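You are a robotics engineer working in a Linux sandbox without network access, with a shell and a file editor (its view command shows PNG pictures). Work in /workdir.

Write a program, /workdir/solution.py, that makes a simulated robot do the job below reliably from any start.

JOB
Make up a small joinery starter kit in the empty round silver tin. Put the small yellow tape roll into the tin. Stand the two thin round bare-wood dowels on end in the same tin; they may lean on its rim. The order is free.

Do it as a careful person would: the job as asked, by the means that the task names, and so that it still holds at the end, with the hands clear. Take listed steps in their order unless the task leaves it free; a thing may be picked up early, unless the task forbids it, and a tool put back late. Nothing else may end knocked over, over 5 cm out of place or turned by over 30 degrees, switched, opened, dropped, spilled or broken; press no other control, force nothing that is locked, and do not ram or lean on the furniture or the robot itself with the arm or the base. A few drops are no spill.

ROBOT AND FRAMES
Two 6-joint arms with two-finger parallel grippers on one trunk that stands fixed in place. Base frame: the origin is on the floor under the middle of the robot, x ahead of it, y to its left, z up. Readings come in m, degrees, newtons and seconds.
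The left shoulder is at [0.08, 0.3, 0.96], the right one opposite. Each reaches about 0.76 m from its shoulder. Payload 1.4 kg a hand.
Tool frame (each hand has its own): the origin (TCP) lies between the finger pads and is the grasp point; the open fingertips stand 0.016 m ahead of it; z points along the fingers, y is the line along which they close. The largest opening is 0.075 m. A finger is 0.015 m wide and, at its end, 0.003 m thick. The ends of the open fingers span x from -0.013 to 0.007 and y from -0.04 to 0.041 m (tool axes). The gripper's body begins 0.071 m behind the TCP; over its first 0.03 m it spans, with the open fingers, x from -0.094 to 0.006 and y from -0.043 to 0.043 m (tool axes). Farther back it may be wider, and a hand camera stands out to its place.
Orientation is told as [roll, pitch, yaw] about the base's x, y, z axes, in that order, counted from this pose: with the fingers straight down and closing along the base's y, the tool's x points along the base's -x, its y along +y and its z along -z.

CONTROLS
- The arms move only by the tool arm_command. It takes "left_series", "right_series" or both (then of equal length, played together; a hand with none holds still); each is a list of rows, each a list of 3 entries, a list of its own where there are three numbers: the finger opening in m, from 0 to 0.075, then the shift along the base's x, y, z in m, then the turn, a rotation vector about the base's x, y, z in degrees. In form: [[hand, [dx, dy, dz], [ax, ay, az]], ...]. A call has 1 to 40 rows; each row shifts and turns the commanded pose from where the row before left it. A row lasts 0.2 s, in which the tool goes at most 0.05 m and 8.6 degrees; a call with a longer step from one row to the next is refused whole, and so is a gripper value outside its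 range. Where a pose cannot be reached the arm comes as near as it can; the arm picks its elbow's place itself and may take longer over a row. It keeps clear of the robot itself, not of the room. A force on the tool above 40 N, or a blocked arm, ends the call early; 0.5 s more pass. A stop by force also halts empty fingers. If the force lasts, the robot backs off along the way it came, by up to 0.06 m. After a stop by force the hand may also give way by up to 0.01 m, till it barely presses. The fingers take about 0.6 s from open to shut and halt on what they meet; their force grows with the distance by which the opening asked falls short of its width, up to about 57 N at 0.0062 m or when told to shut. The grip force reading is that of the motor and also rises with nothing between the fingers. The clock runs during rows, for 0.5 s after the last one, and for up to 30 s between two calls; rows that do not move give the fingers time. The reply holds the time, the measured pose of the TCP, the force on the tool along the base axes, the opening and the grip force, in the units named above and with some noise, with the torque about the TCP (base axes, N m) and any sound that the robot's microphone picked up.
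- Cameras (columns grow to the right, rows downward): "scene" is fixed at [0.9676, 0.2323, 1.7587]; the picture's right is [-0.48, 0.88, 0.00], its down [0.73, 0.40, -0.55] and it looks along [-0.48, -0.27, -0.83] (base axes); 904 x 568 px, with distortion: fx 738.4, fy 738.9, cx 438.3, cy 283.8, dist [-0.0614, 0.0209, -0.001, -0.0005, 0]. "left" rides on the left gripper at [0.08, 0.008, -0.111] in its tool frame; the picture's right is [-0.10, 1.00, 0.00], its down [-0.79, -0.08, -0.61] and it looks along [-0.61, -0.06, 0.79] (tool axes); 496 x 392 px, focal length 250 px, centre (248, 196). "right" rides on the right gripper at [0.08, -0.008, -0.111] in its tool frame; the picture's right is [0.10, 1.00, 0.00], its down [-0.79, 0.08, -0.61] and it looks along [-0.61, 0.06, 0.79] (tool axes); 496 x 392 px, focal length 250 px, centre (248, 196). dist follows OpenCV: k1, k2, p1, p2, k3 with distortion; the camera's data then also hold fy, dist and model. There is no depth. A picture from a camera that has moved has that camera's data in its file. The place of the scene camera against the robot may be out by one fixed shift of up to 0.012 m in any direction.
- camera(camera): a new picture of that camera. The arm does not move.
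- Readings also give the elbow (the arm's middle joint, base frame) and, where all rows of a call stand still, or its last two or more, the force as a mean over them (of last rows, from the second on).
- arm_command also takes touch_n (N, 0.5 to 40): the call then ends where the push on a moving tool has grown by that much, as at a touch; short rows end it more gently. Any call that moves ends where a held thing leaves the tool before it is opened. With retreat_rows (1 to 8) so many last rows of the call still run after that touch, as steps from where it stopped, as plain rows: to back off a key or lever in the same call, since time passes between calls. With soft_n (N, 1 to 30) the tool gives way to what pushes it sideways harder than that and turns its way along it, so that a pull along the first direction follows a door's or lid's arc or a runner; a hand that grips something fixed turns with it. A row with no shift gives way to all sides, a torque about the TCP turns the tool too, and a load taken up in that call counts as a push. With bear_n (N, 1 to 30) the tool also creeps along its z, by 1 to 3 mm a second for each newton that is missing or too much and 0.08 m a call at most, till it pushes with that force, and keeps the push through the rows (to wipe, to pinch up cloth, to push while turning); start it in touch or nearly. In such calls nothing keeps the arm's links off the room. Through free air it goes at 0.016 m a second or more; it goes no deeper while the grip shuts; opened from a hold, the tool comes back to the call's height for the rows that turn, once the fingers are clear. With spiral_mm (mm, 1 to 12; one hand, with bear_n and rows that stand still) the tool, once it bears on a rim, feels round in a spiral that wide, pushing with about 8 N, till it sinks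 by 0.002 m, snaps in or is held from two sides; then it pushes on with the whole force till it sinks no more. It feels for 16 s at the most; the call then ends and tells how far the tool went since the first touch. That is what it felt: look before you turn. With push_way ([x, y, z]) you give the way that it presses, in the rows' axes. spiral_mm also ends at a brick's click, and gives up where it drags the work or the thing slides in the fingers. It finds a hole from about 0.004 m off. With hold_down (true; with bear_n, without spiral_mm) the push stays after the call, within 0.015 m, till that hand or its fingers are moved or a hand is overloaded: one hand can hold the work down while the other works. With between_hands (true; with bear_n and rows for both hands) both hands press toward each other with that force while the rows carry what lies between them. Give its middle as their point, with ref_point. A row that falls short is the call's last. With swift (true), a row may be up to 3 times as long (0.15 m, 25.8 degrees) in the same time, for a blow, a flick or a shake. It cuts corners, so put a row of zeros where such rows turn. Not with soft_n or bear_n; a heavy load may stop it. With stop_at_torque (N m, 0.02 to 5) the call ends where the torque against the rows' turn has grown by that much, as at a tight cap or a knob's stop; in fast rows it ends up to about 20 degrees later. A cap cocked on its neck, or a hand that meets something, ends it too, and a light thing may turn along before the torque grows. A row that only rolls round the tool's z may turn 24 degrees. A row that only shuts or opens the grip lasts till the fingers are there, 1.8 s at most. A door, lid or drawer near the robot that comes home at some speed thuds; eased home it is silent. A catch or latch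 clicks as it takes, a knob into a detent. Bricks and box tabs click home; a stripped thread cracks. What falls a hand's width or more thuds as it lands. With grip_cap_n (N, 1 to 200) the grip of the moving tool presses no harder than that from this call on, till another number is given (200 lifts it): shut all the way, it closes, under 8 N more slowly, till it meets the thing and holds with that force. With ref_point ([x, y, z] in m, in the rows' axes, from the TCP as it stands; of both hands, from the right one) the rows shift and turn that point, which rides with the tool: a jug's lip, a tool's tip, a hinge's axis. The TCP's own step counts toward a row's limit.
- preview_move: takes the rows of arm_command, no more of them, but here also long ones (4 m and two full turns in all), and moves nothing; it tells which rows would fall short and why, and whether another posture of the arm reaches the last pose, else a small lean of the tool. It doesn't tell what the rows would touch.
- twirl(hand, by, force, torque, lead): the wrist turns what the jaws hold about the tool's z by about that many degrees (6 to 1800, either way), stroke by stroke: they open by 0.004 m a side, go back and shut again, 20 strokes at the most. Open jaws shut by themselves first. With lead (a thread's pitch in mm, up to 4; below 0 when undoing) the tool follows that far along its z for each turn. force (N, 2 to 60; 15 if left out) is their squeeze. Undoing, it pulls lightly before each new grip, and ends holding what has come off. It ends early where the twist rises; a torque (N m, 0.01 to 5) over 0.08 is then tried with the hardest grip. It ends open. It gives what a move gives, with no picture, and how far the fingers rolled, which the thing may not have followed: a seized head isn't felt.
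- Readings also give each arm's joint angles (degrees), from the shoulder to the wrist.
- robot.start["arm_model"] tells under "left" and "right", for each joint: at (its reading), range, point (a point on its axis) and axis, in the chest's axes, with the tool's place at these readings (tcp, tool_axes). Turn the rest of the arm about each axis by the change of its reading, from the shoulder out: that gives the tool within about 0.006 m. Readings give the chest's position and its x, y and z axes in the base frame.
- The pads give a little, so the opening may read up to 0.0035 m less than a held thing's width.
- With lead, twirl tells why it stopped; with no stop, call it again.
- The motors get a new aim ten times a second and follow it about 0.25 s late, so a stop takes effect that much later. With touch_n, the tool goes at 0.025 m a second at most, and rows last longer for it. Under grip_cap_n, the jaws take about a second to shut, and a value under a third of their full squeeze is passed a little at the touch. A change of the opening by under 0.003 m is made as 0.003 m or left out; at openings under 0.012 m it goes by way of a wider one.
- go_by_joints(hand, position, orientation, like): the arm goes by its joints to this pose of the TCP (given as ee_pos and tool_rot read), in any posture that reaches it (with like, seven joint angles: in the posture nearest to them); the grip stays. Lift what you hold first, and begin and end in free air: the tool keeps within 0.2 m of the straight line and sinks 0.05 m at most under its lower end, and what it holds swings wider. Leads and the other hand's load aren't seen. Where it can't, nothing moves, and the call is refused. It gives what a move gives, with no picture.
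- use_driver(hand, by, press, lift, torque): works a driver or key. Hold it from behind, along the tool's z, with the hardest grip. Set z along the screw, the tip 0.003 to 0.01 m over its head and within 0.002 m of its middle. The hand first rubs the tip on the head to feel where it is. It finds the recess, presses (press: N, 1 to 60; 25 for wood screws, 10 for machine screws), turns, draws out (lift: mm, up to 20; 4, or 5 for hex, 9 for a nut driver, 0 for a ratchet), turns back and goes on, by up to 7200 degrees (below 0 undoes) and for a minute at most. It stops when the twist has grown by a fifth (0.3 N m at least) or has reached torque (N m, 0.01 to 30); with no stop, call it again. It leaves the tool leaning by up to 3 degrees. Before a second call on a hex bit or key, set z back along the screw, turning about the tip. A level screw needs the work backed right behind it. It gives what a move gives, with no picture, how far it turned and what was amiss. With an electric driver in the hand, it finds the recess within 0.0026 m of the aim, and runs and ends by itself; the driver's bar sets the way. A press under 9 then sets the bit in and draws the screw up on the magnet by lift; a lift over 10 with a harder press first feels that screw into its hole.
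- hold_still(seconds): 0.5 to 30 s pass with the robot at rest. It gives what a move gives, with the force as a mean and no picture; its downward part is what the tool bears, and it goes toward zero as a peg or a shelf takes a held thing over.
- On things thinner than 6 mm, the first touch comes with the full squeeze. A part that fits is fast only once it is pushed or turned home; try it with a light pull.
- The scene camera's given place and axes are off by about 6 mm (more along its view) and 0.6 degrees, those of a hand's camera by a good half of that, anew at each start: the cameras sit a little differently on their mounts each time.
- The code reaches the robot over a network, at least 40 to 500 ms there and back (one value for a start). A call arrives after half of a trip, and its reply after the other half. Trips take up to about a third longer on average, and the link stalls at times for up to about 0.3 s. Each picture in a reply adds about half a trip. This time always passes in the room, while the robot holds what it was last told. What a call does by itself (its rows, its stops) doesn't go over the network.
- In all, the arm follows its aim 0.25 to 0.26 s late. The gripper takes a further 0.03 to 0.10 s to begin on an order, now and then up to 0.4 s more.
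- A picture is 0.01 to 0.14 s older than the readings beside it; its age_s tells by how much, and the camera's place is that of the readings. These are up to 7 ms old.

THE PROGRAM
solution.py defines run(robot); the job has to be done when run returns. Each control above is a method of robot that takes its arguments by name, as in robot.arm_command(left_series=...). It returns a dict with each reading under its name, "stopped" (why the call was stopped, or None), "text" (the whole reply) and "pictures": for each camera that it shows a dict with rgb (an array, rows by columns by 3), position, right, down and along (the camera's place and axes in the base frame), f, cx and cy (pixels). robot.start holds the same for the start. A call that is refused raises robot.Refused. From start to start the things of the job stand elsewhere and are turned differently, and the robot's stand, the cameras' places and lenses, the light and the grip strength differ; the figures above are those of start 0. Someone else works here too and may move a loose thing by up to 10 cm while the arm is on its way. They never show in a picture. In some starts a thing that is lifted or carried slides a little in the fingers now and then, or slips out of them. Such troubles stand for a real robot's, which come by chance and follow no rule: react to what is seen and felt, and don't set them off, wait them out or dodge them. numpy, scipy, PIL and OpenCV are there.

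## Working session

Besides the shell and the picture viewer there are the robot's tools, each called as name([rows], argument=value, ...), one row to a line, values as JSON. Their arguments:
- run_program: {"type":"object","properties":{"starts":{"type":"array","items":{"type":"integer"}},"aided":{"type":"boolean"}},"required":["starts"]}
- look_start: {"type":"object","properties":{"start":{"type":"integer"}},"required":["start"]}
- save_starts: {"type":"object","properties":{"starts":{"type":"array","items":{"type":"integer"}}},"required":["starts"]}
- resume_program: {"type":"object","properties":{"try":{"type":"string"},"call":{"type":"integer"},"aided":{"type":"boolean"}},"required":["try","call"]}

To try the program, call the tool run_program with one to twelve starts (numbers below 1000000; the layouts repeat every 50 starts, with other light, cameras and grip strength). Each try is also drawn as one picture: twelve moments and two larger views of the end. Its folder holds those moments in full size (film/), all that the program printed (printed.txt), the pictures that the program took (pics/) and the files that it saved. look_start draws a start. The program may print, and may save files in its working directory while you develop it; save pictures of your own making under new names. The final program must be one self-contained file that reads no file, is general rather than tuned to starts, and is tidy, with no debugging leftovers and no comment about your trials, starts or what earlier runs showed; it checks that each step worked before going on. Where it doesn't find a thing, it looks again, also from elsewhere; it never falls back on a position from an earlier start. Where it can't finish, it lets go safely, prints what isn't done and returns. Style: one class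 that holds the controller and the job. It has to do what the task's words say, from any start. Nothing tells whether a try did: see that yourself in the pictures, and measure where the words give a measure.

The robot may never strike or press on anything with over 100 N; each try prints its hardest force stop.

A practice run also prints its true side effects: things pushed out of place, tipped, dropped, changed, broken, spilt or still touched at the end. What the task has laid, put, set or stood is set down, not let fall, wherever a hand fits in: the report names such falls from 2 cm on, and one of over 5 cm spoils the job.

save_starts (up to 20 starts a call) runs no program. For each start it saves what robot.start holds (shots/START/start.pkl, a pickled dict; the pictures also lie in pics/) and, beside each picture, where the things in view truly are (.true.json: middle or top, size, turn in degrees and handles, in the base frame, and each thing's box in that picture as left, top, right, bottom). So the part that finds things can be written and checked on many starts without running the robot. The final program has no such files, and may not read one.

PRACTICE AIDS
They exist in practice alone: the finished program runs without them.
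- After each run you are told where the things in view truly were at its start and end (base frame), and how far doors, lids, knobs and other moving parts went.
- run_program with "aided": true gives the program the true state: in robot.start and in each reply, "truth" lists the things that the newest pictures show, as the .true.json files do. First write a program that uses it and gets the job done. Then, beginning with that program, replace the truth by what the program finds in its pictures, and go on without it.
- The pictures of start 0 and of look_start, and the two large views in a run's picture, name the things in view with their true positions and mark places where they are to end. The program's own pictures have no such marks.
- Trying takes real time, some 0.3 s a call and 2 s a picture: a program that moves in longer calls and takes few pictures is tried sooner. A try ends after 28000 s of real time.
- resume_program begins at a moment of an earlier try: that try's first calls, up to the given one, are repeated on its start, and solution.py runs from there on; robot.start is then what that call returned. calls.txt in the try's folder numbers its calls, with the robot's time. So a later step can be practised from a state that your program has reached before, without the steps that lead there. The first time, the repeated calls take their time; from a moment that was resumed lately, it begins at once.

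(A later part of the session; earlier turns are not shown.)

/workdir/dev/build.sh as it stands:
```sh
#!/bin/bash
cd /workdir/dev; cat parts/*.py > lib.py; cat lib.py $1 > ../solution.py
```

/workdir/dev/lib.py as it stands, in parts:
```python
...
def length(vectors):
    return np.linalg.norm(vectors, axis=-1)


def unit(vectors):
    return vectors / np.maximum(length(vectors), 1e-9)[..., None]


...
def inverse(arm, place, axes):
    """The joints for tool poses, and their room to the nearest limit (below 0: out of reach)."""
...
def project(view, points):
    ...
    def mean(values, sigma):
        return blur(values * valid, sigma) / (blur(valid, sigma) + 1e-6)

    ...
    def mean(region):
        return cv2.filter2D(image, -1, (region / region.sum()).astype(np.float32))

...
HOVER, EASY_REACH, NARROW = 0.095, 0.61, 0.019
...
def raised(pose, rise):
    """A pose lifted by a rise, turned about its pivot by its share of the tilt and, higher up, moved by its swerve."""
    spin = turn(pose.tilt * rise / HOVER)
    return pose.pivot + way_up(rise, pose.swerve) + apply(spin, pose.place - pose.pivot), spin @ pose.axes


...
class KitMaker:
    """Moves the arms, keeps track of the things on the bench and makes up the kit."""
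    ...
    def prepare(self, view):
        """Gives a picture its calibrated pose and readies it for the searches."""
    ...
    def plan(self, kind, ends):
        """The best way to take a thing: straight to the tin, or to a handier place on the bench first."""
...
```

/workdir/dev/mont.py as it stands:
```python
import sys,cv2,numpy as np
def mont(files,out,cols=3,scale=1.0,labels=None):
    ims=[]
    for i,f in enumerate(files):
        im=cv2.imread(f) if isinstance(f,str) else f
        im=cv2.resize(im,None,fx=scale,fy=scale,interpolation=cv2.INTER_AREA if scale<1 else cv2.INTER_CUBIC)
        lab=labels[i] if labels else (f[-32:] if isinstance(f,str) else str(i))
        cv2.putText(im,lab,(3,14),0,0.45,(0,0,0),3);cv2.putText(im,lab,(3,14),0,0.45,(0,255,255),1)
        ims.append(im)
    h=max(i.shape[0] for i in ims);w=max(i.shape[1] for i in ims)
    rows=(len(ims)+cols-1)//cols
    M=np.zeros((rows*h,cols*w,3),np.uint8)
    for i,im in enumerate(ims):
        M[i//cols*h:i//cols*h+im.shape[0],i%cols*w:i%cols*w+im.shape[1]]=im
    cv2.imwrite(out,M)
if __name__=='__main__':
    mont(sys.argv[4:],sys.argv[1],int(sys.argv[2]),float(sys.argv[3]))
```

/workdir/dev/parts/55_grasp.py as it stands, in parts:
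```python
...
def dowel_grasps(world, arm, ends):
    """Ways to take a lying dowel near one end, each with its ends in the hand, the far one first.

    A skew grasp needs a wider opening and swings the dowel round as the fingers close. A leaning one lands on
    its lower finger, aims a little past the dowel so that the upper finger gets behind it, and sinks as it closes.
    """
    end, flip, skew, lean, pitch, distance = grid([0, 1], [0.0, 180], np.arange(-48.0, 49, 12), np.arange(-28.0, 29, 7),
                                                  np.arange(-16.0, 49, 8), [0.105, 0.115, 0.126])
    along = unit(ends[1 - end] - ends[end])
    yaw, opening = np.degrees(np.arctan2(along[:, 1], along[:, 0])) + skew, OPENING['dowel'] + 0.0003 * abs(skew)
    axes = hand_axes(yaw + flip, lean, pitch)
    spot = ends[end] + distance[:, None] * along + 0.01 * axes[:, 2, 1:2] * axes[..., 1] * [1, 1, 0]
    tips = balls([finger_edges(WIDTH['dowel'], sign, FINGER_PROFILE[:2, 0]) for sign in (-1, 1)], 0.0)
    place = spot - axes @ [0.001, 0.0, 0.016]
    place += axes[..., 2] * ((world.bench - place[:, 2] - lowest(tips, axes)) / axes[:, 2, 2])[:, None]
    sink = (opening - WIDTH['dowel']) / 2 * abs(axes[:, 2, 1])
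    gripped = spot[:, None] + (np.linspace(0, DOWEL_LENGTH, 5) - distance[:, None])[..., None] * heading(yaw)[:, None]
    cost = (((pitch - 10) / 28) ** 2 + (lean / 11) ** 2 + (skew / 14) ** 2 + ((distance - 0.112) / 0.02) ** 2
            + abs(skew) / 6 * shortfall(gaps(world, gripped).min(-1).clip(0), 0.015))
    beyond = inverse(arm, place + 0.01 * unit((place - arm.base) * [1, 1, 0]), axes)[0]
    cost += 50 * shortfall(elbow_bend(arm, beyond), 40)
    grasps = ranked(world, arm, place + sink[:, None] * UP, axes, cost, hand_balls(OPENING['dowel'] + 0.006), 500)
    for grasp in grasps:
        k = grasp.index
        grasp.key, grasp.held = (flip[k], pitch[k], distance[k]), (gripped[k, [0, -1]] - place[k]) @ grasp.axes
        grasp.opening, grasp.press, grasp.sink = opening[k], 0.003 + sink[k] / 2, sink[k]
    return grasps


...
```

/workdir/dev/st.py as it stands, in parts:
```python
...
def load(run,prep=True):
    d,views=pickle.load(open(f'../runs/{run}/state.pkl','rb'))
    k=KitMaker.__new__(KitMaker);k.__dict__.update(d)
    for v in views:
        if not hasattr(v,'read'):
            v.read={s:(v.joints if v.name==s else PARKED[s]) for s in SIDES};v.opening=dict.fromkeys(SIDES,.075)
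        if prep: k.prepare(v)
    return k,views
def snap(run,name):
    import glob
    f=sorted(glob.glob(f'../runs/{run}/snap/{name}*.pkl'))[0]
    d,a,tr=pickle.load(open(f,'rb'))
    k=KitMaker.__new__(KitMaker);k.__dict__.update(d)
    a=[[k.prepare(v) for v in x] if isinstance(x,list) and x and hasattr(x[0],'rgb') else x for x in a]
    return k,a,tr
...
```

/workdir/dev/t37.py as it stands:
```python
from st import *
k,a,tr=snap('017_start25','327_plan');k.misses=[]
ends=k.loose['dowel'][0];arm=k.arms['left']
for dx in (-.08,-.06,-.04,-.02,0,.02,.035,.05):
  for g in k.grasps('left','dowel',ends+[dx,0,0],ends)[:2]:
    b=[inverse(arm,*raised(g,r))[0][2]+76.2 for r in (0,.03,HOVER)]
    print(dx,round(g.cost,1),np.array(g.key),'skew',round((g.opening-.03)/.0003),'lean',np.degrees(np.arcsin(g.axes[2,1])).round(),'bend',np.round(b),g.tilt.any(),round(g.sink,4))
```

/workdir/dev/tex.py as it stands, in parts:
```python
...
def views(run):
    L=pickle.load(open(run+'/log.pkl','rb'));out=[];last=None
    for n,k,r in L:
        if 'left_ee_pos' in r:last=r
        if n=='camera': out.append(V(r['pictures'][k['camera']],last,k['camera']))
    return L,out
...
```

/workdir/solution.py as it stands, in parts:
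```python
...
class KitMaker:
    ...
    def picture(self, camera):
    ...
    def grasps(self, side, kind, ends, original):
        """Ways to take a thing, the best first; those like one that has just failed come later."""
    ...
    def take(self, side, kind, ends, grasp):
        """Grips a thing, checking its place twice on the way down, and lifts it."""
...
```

```bash
cd /workdir/dev; mkdir -p old; cp final_v1.py old/lib.py; cp st.py mont.py old/; cat > t38.py <<'E'
from st import *
import glob,os,sys
out=[]
for f in sorted(glob.glob('/workdir/runs/01[345]_*/snap/*_plan.pkl')):
    d,a,tr=pickle.load(open(f,'rb'))
    if a[0]!='dowel': continue
    k=KitMaker.__new__(KitMaker);k.__dict__.update(d);k.misses=[]
    r=min(length((a[1].mean(0)-arm.base)[:2]) for arm in k.arms.values())
    if r<.55 or any(abs(o[0]-r)<.002 for o in out): continue
    ends=[e for e in k.loose['dowel'] if np.allclose(e,a[1])][0]
    p=k.plan('dowel',ends);g=p.grasp;arm=k.arms[p.side]
    al=unit(ends[1]-ends[0]);y=unit(g.axes[:,1]*[1,1,0])
    out.append((r,'%s r %.3f cost %.1f %s key %s lean %.0f skew %.0f bend %s'%(f[16:30],r,g.cost,'aside' if p.aside else 'direct',np.array(g.key),np.degrees(np.arcsin(g.axes[2,1])),np.degrees(np.arcsin(abs(al@y))),np.round([inverse(arm,*raised(g,x))[0][2]+76.2 for x in (0,.03,HOVER)]))))
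for o in sorted(out): print(o[1])
E
cp t38.py old/; (cd old; OMP_NUM_THREADS=1 python3 t38.py > ../o1.txt 2>&1) & OMP_NUM_THREADS=1 python3 t38.py > o2.txt 2>&1; wait; cat o1.txt; echo; cat o2.txt
```

```text
3_start12/snap r 0.556 cost 2.5 direct key [0.    8.    0.115] lean 14 skew 0 bend [35. 37. 38.]
3_start10/snap r 0.560 cost 2.6 direct key [180.     40.      0.126] lean -7 skew 0 bend [30. 33. 37.]
3_start0/snap/ r 0.579 cost 5.2 direct key [180.     40.      0.126] lean 14 skew 12 bend [24. 29. 34.]
5_start57/snap r 0.583 cost 1.3 direct key [180.     24.      0.126] lean 0 skew 0 bend [30. 32. 33.]
5_start54/snap r 0.587 cost 2.1 direct key [180.     40.      0.115] lean -7 skew 0 bend [31. 34. 38.]
5_start58/snap r 0.599 cost 2.8 direct key [180.     40.      0.126] lean 7 skew 0 bend [36. 39. 41.]
3_start0/snap/ r 0.602 cost 5.3 direct key [0.    0.    0.115] lean -21 skew 0 bend [21. 25. 29.]
4_start53/snap r 0.689 cost 3.0 direct key [180.     40.      0.126] lean 7 skew 0 bend [24. 29. 33.]

3_start12/snap r 0.556 cost 4.3 direct key [0.    0.    0.105] lean 21 skew 0 bend [54. 48. 27.]
3_start10/snap r 0.560 cost 3.4 direct key [180.     48.      0.115] lean -7 skew 0 bend [44. 47. 49.]
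3_start0/snap/ r 0.579 cost 0.6 aside key [180.     32.      0.115] lean 0 skew 0 bend [58. 53. 34.]
5_start57/snap r 0.583 cost 1.5 direct key [180.     32.      0.126] lean 7 skew 0 bend [57. 51. 32.]
5_start54/snap r 0.587 cost 3.5 direct key [180.     40.      0.126] lean -7 skew 12 bend [43. 46. 48.]
5_start58/snap r 0.599 cost 3.7 direct key [180.     48.      0.115] lean 7 skew 0 bend [43. 46. 47.]
3_start0/snap/ r 0.602 cost 7.5 direct key [0.    0.    0.115] lean -28 skew 0 bend [42. 44. 46.]
4_start53/snap r 0.689 cost 3.5 direct key [180.     48.      0.126] lean 0 skew 0 bend [44. 47. 50.]
```

```bash
cd /workdir/dev; sed -i 's/cost += 50 \* shortfall(elbow_bend(arm, beyond), 40)/cost += 9 * shortfall(elbow_bend(arm, beyond), 30)/' parts/55_grasp.py; ./build.sh dev_run.py; OMP_NUM_THREADS=1 python3 t37.py
cat > test1.py <<'E'
RESUME = '/workdir/runs/017_start25/snap/327_plan.pkl'
def TEST(k):
    k.misses = []
    ends = k.loose['dowel'][0]
    for g in k.grasps('left', 'dowel', ends, ends):
        lean, skew = abs(round(np.degrees(np.arcsin(g.axes[2, 1])))), round((g.opening - .03) / .0003)
        if WANT is None or (lean, skew, g.key[0]) == WANT: break
    print(g.key, lean, skew, g.cost)
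    grip = k.grip
    def spy(side, opening):
        r = grip(side, opening)
        if opening < 0.02: k.picture('left'); k.picture('scene')
        return r
    k.grip = spy
    print(k.take('left', 'dowel', ends, g)); k.picture('scene')
E
cat test1.py >> ../solution.py; echo "WANT=None" >> ../solution.py
```

```text
-0.08 4.8 [ 0.    16.     0.115] skew 0 lean 21.0 bend [30. 33. 35.] True 0.0036
-0.08 4.9 [ 0.    16.     0.105] skew 0 lean 21.0 bend [30. 33. 35.] True 0.0036
-0.06 6.1 [ 0.    40.     0.115] skew 12 lean -21.0 bend [34. 37. 39.] True 0.0042
-0.06 6.2 [ 0.    32.     0.115] skew 12 lean -21.0 bend [30. 33. 35.] True 0.0042
-0.04 8.2 [ 0.    24.     0.115] skew 12 lean 28.0 bend [33. 36. 38.] True 0.0055
-0.04 8.2 [ 0.    24.     0.115] skew 12 lean -28.0 bend [32. 35. 38.] True 0.0055
-0.02 10.0 [ 0.    48.     0.115] skew 24 lean -21.0 bend [30. 34. 37.] True 0.0049
-0.02 10.3 [ 0.    48.     0.126] skew 24 lean -21.0 bend [31. 35. 38.] True 0.0049
0 12.4 [ 0.    48.     0.115] skew 24 lean -28.0 bend [34. 37. 41.] True 0.0064
0 12.5 [ 0.    48.     0.115] skew 24 lean 28.0 bend [33. 36. 39.] True 0.0064
0.02 16.0 [ 0.    48.     0.115] skew 36 lean -28.0 bend [33. 37. 40.] True 0.0072
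0.02 16.1 [ 0.    48.     0.115] skew 36 lean 28.0 bend [33. 36. 40.] True 0.0072
0.035 21.8 [ 0.    48.     0.115] skew 48 lean 28.0 bend [29. 33. 37.] True 0.0081
0.035 21.9 [ 0.    48.     0.105] skew 48 lean 28.0 bend [29. 33. 37.] True 0.0081
```

resume_program(try="017_start25", call=327, aided=true)

```text
start 25: the program ran to its end; ended at 947 s after 21 calls; force stops 0; side effects: none; picture: runs/020_start25/film.png
truly, at the start (base frame, m): insulating tape middle [0.604, -0.259, 0.889], turned -135.0 degrees; scrap tin middle [0.67, -0.075, 0.918], turned 173.0 degrees; beech dowel middle [0.735, 0.261, 0.885], turned 86.0 degrees; beech dowel middle [0.571, 0.107, 0.885], turned -77.0 degrees; pencil middle [0.595, -0.45, 0.884], turned -90.0 degrees; blast gate middle [0.569, 0.53, 0.64], slid to 0.0 (shut 0.0, open 0.07)
truly, at the end (base frame, m): insulating tape middle [0.672, -0.073, 0.893], turned -164.0 degrees; scrap tin middle [0.672, -0.074, 0.918], turned 179.0 degrees; beech dowel middle [0.776, 0.258, 0.885], turned 85.0 degrees; beech dowel middle [0.69, -0.052, 0.944], turned -129.0 degrees; plywood offcut middle [1.002, 0.196, 0.893], turned -76.0 degrees; sanding disc middle [1.024, 0.505, 1.07], turned to 0.0 degrees (shut 0.0, open 360.0); birch back panel middle [1.116, 0.205, 0.884], turned -1.0 degrees; disc sander middle [1.077, 0.503, 1.017], turned -90.0 degrees
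truly, parts that move: blast gate slides from 0 (shut) to 70 (open) mm: 0 at the start, 0 to 0 on the way, 0 at the end; sanding disc turns from 0 (shut) to 360 (open) degrees: 0 at the start, 0 to 0 on the way, 0 at the end; fence lock turns from 0 (shut) to 90 (open) degrees: 0 at the start, 0 to 0 on the way, 0 at the end; sander fence slides from 0 (shut) to 60 (open) mm: 0 at the start, 0 to 0 on the way, 0 at the end
(np.float64(0.0), np.float64(48.0), np.float64(0.115)) 28 24 12.37657578186903
False
cpu 1 in True standing 1
```

```bash
cd /workdir/dev; cat > tk.sh <<'E'
cat ../runs/$1/trace.txt | sed "s/{'stops.*//; s/ (left hand): the force.*/ FORCE/; s/swerve=[^ ]*key/key/; s/held=.*opening/opening/" | grep -v "^! \|hover\|find_tin\|resting tin\|pic left\|^> lower" | sed 's/tape\[[^]]*\] t[0-9.None]*//; s/tin\[[^]]*\] t[0-9.None]*//; s/dowel\[0.69.*//' | cut -c1-170
E
chmod +x tk.sh; ./tk.sh 020_start25; ls ../runs/020_start25/pics/*.png; python3 mont.py m.png 4 0.9 $(ls ../runs/020_start25/pics/*left.png | tail -4)
```

```text
> take #0 left dowel [[0.719,0.19,0.887],[0.73,0.33,0.887]] R(cost=12.38,key=[0,48,0.115],opening=0.0372,sink=0.006385)
  #1 t920 l 3 [0.1744, 0.5471, 1.0487] F [0.2, 3.2, 1.8] op 0.0367 0.1  
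  #2 t927 l 31 [0.7217, 0.2933, 1.029] F [-0.2, 1.1, 0.9] op 0.0367 0.1  
  #4 pic scene   dowel[0.735,0.261,0.885] t0 
    fit_resting dowel [('[0.726,0.258,0.887]', 0.73)]
  #5 t930 l 9 [0.7244, 0.2916, 0.9572] F [-11.6, 2.0, -2.1] op 0.0367 0.0  
  settled [-1.4, -0.1, 0.4] [-0.1  0.3 -0.1]
  #7 pic scene   dowel[0.735,0.261,0.885] t0 
    fit_resting dowel [('[0.723,0.256,0.887]', 1.0)]
  #8 t932 l 2 [0.7212, 0.2896, 0.9477] F [-1.0, 0.6, -2.6] op 0.0367 0.1  
  #9 t933 l 2 [0.7226, 0.2889, 0.9598] F [4.4, 0.1, -1.4] op 0.0367 0.0  
  settled [0.2, -0.7, 3.0] [-0.1 -0.3 -0. ]
  #10 t935 l 10 [0.7226, 0.2902, 0.9225] F [-9.6, 1.2, -1.0] op 0.0367 0.0  
< lower #10 True cpu 0.0
  #11 t937 l 3 [0.7227, 0.2899, 0.9225] F [-7.4, 0.9, -1.3] op 0.0188 0.1  
  #13 pic scene   dowel[0.735,0.261,0.885] t0 
  #14 t939 l 3 [0.7233, 0.2902, 0.9176] F [-0.1, -1.8, 3.0] op 0.0188 0.0  
  #15 t940 l 3 [0.7257, 0.2896, 0.9207] F [-1.3, -1.1, 2.7] op 0.0 46.3  
  #17 pic scene   dowel[0.776,0.258,0.885] t95 
  #18 t942 l 3 [0.7305, 0.2861, 0.9229] F [-2.5, -0.6, 1.2] op 0.037 0.1  
  #19 t944 l 5 [0.7201, 0.2905, 0.9496] F [2.6, -0.7, -0.2] op 0.037 0.1  
  #20 t946 l 9 [0.7206, 0.2896, 1.0207] F [9.5, -0.6, 0.8] op 0.037 0.1  
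< take #20 False cpu 0.3
  #21 pic scene   dowel[0.776,0.258,0.885] t95 
../runs/020_start25/pics/376_scene.png
../runs/020_start25/pics/379_left.png
../runs/020_start25/pics/380_scene.png
../runs/020_start25/pics/382_left.png
../runs/020_start25/pics/383_scene.png
../runs/020_start25/pics/388_left.png
../runs/020_start25/pics/389_scene.png
../runs/020_start25/pics/392_left.png
../runs/020_start25/pics/393_scene.png
../runs/020_start25/pics/397_scene.png
```

View /workdir/dev/m.png

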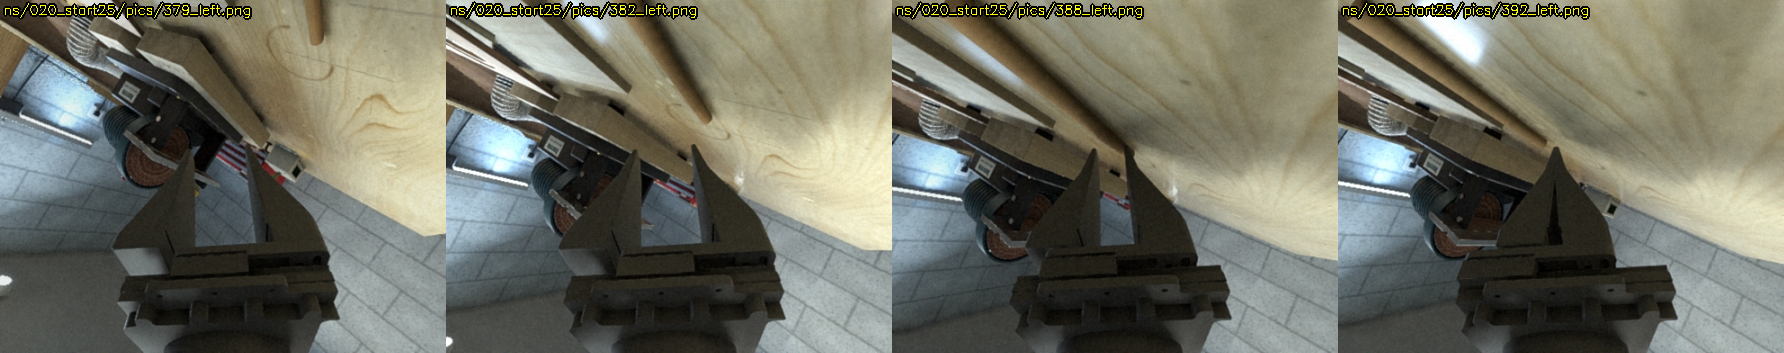

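```bash
cd /workdir/dev; python3 - <<'E'
import cv2
from mont import mont
p='../runs/020_start25/pics/'
a=cv2.imread(p+'388_left.png')[110:230,190:320];b=cv2.imread(p+'392_left.png')[110:230,190:320]
from st import *
k,_,_=snap('017_start25','327_plan')
A=pickle.load(open('../runs/017_start25/views.pkl','rb'));v=k.prepare([v for m,v in A if v.name=='scene'][-1])
u,w=project(v,np.array([.728,.305,.887])).astype(int)
c=cv2.imread(p+'389_scene.png')[w-60:w+60,u-65:u+65];d=cv2.imread(p+'393_scene.png')[w-60:w+60,u-65:u+65]
mont([cv2.convertScaleAbs(x,alpha=g) for x,g in ((a,1.8),(b,1.8),(c,1.1),(d,1.1))],'m.png',4,3.4)
E
```

```text
(no output)
```

View /workdir/dev/m.png

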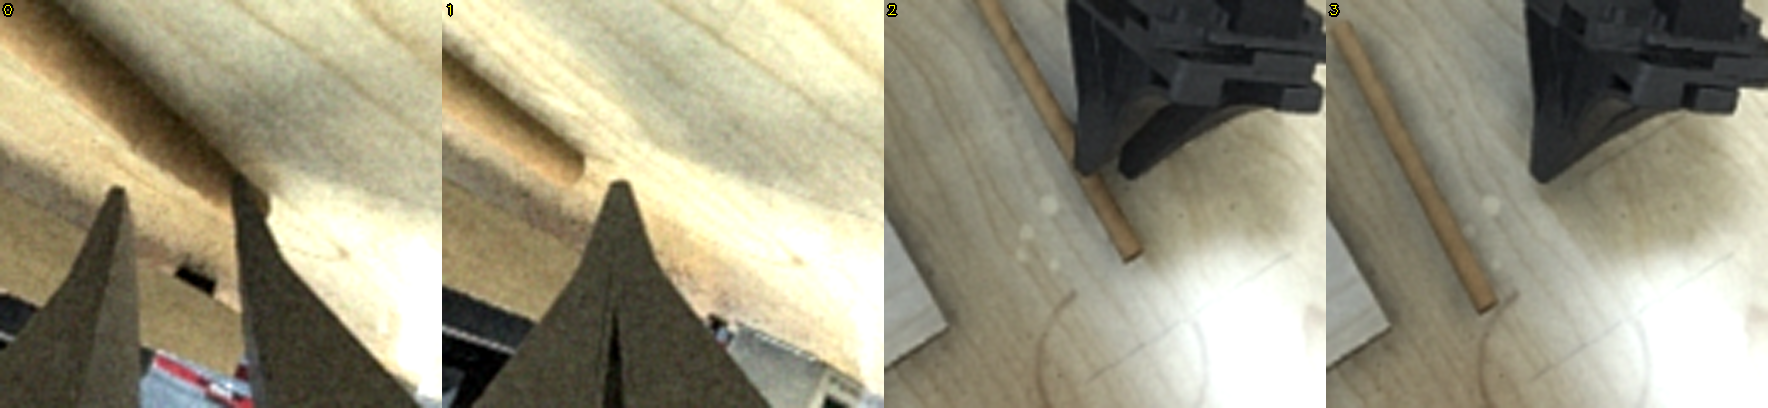

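```bash
cd /workdir/dev; sed -i 's/np.arange(-48.0, 49, 12), np.arange(-28.0, 29, 7)/np.arange(-72.0, 73, 12), np.arange(-21.0, 22, 7)/' parts/55_grasp.py; ./build.sh dev_run.py; OMP_NUM_THREADS=1 python3 t37.py; cat test1.py >> ../solution.py; echo "WANT=(21,48,0)" >> ../solution.py
```

```text
-0.08 4.8 [ 0.    16.     0.115] skew 0 lean 21.0 bend [30. 33. 35.] True 0.0036
-0.08 4.9 [ 0.    16.     0.105] skew 0 lean 21.0 bend [30. 33. 35.] True 0.0036
-0.06 6.1 [ 0.    40.     0.115] skew 12 lean -21.0 bend [34. 37. 39.] True 0.0042
-0.06 6.2 [ 0.    32.     0.115] skew 12 lean -21.0 bend [30. 33. 35.] True 0.0042
-0.04 8.3 [ 0.    40.     0.115] skew 24 lean -21.0 bend [36. 39. 41.] True 0.0049
-0.04 8.3 [ 0.    40.     0.115] skew 24 lean 21.0 bend [35. 38. 41.] True 0.0049
-0.02 10.0 [ 0.    48.     0.115] skew 24 lean -21.0 bend [30. 34. 37.] True 0.0049
-0.02 10.3 [ 0.    48.     0.126] skew 24 lean -21.0 bend [31. 35. 38.] True 0.0049
0 13.3 [ 0.    48.     0.115] skew 36 lean -21.0 bend [32. 36. 39.] True 0.0055
0 13.4 [ 0.    48.     0.115] skew 36 lean 21.0 bend [32. 35. 39.] True 0.0055
0.02 19.8 [ 0.    48.     0.115] skew 48 lean 21.0 bend [27. 31. 35.] True 0.0062
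0.02 19.9 [ 0.    48.     0.115] skew 48 lean -21.0 bend [27. 31. 35.] True 0.0062
0.035 36.4 [ 0.    48.     0.105] skew 60 lean 21.0 bend [17. 23. 29.] True 0.0068
0.035 36.7 [ 0.    48.     0.115] skew 60 lean 21.0 bend [17. 23. 29.] True 0.0068
```

resume_program(try="017_start25", call=327, aided=true)

```text
start 25: the program ran to its end; ended at 945 s after 19 calls; force stops 0; side effects: none; picture: runs/021_start25/film.png
truly, at the start (base frame, m): insulating tape middle [0.604, -0.259, 0.889], turned -135.0 degrees; scrap tin middle [0.67, -0.075, 0.918], turned 173.0 degrees; beech dowel middle [0.735, 0.261, 0.885], turned 86.0 degrees; beech dowel middle [0.571, 0.107, 0.885], turned -77.0 degrees; pencil middle [0.595, -0.45, 0.884], turned -90.0 degrees; blast gate middle [0.569, 0.53, 0.64], slid to 0.0 (shut 0.0, open 0.07)
truly, at the end (base frame, m): insulating tape middle [0.672, -0.073, 0.893], turned -164.0 degrees; scrap tin middle [0.672, -0.074, 0.918], turned 179.0 degrees; beech dowel middle [0.743, 0.26, 0.885], turned 86.0 degrees; beech dowel middle [0.69, -0.052, 0.944], turned -129.0 degrees; plywood offcut middle [1.002, 0.196, 0.893], turned -76.0 degrees; birch back panel middle [1.116, 0.205, 0.884], turned -1.0 degrees; disc sander middle [1.077, 0.503, 1.017], turned -90.0 degrees
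truly, parts that move: blast gate slides from 0 (shut) to 70 (open) mm: 0 at the start, 0 to 0 on the way, 0 at the end; sanding disc turns from 0 (shut) to 360 (open) degrees: 0 at the start, 0 to 0 on the way, 0 at the end; fence lock turns from 0 (shut) to 90 (open) degrees: 0 at the start, 0 to 0 on the way, 0 at the end; sander fence slides from 0 (shut) to 60 (open) mm: 0 at the start, 0 to 0 on the way, 0 at the end
(np.float64(0.0), np.float64(48.0), np.float64(0.115)) 21 48 18.13121564337239
False
cpu 1 in True standing 1
```

```bash
cd /workdir/dev; cat > zz.py <<'E'
import cv2,sys,glob
from mont import mont
from st import *
p='../runs/%s/pics/'%sys.argv[1]
k,_,_=snap('017_start25','327_plan')
A=pickle.load(open('../runs/017_start25/views.pkl','rb'));v=k.prepare([v for m,v in A if v.name=='scene'][-1])
u,w=project(v,np.array([.728,float(sys.argv[2]),.887])).astype(int)
L=[cv2.convertScaleAbs(cv2.imread(f)[100:240,185:325],alpha=1.8) for f in sorted(glob.glob(p+'*left.png'))[-2:]]
S=[cv2.imread(f)[w-70:w+70,u-70:u+70] for f in sorted(glob.glob(p+'*scene.png'))[-3:-1]]
mont(L+S,'m.png',4,2.8)
E
./tk.sh 021_start25; python3 zz.py 021_start25 .29
```

```text
> take #0 left dowel [[0.719,0.19,0.887],[0.73,0.33,0.887]] R(cost=18.13,key=[0,48,0.115],opening=0.0444,sink=0.006164)
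  #1 t920 l 3 [0.1744, 0.5471, 1.0487] F [0.2, 3.2, 1.8] op 0.0447 0.1  
  #2 t927 l 31 [0.7178, 0.2973, 1.0282] F [-8.2, 1.5, -1.8] op 0.0447 0.1  
  #4 pic scene   dowel[0.735,0.261,0.885] t0 
    fit_resting dowel [('[0.722,0.259,0.887]', 0.55)]
  #5 t930 l 9 [0.7187, 0.297, 0.9587] F [-6.8, 0.6, -1.0] op 0.0447 0.0  
  settled [-1.1, -0.5, 1.2] [ 0.1  0.1 -0.1]
  #7 pic scene   dowel[0.735,0.261,0.885] t0 
    fit_resting dowel [('[0.72,0.259,0.887]', 1.0)]
  settled [1.5, -0.5, 1.2] [0.1 0.1 0.2]
  #8 t933 l 10 [0.7178, 0.297, 0.9243] F [-7.0, -0.1, -0.8] op 0.0447 0.1  
< lower #8 True cpu 0.0
  #9 t935 l 3 [0.7179, 0.2972, 0.9242] F [-3.9, 0.1, 0.3] op 0.0188 0.0  
  #11 pic scene   dowel[0.735,0.261,0.885] t0 
  #12 t936 l 3 [0.7203, 0.2963, 0.919] F [0.1, -0.3, 2.5] op 0.0188 0.0  
  #13 t938 l 3 [0.7181, 0.2969, 0.9151] F [-3.5, -0.1, 0.7] op 0.0 46.3  
  #15 pic scene   dowel[0.743,0.26,0.885] t92 
  #16 t940 l 3 [0.7246, 0.288, 0.9235] F [3.3, -1.5, 2.4] op 0.0442 0.0  
  #17 t942 l 5 [0.7157, 0.3026, 0.9528] F [8.8, -0.3, 0.7] op 0.0444 0.1  
  #18 t944 l 9 [0.7129, 0.2958, 1.0166] F [2.1, -0.2, -1.0] op 0.0444 0.1  
< take #18 False cpu 0.4
  #19 pic scene   dowel[0.743,0.26,0.885] t92 
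```

View /workdir/dev/m.png

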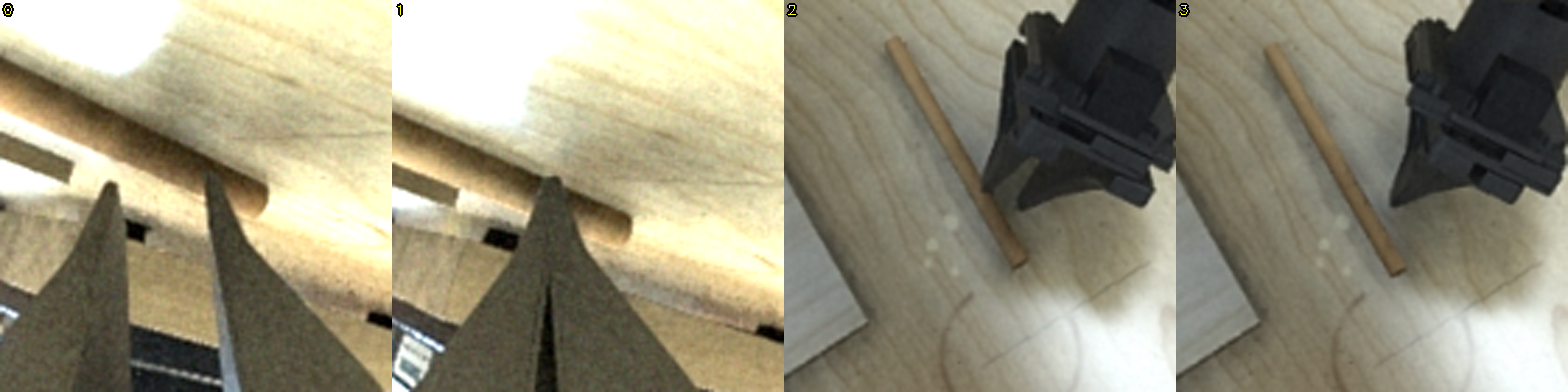

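```bash
cd /workdir; cp dev/final_v1.py solution.py; wc solution.py; ls; ls dev dev/parts dev/parts_v2; diff <(cat dev/parts_v2/*) dev/final_v1.py && echo same
```

```text
 1598 10071 81858 solution.py
dev
pics
runs
shots
solution.py
start0
dev:
arm.py
ba.py
base.py
base2.py
build.sh
dev_cal.py
dev_run.py
dev_track.py
e1.py
errm.py
exlib.py
final_v1.py
kin.py
lib.py
m.png
m1.png
m2.png
mont.py
o1.txt
o2.txt
odd.sh
old
parts
parts_v1
parts_v2
reg.py
st.py
sub.py
t1.py
t10.py
t11.py
t12.py
t13.py
t14.py
t15.py
t16.py
t17.py
t18.py
t19.py
t2.py
t20.py
t21.py
t22.py
t23.py
t24.py
t25.py
t26.py
t27.py
t28.py
t29.py
t3.py
t30.py
t31.py
t32.py
t33.py
t34.py
t35.py
t36.py
t37.py
t38.py
t4.py
t5.py
t6.py
t7.py
t8.py
t9.py
test1.py
tex.py
ties.py
tk.sh
tr.sh
zz.py

dev/parts:
10_head.py
20_geom.py
30_calib.py
40_find.py
50_plan.py
55_grasp.py
60_class.py

dev/parts_v2:
10_head.py
20_geom.py
30_calib.py
40_find.py
50_plan.py
55_grasp.py
60_class.py
same
```

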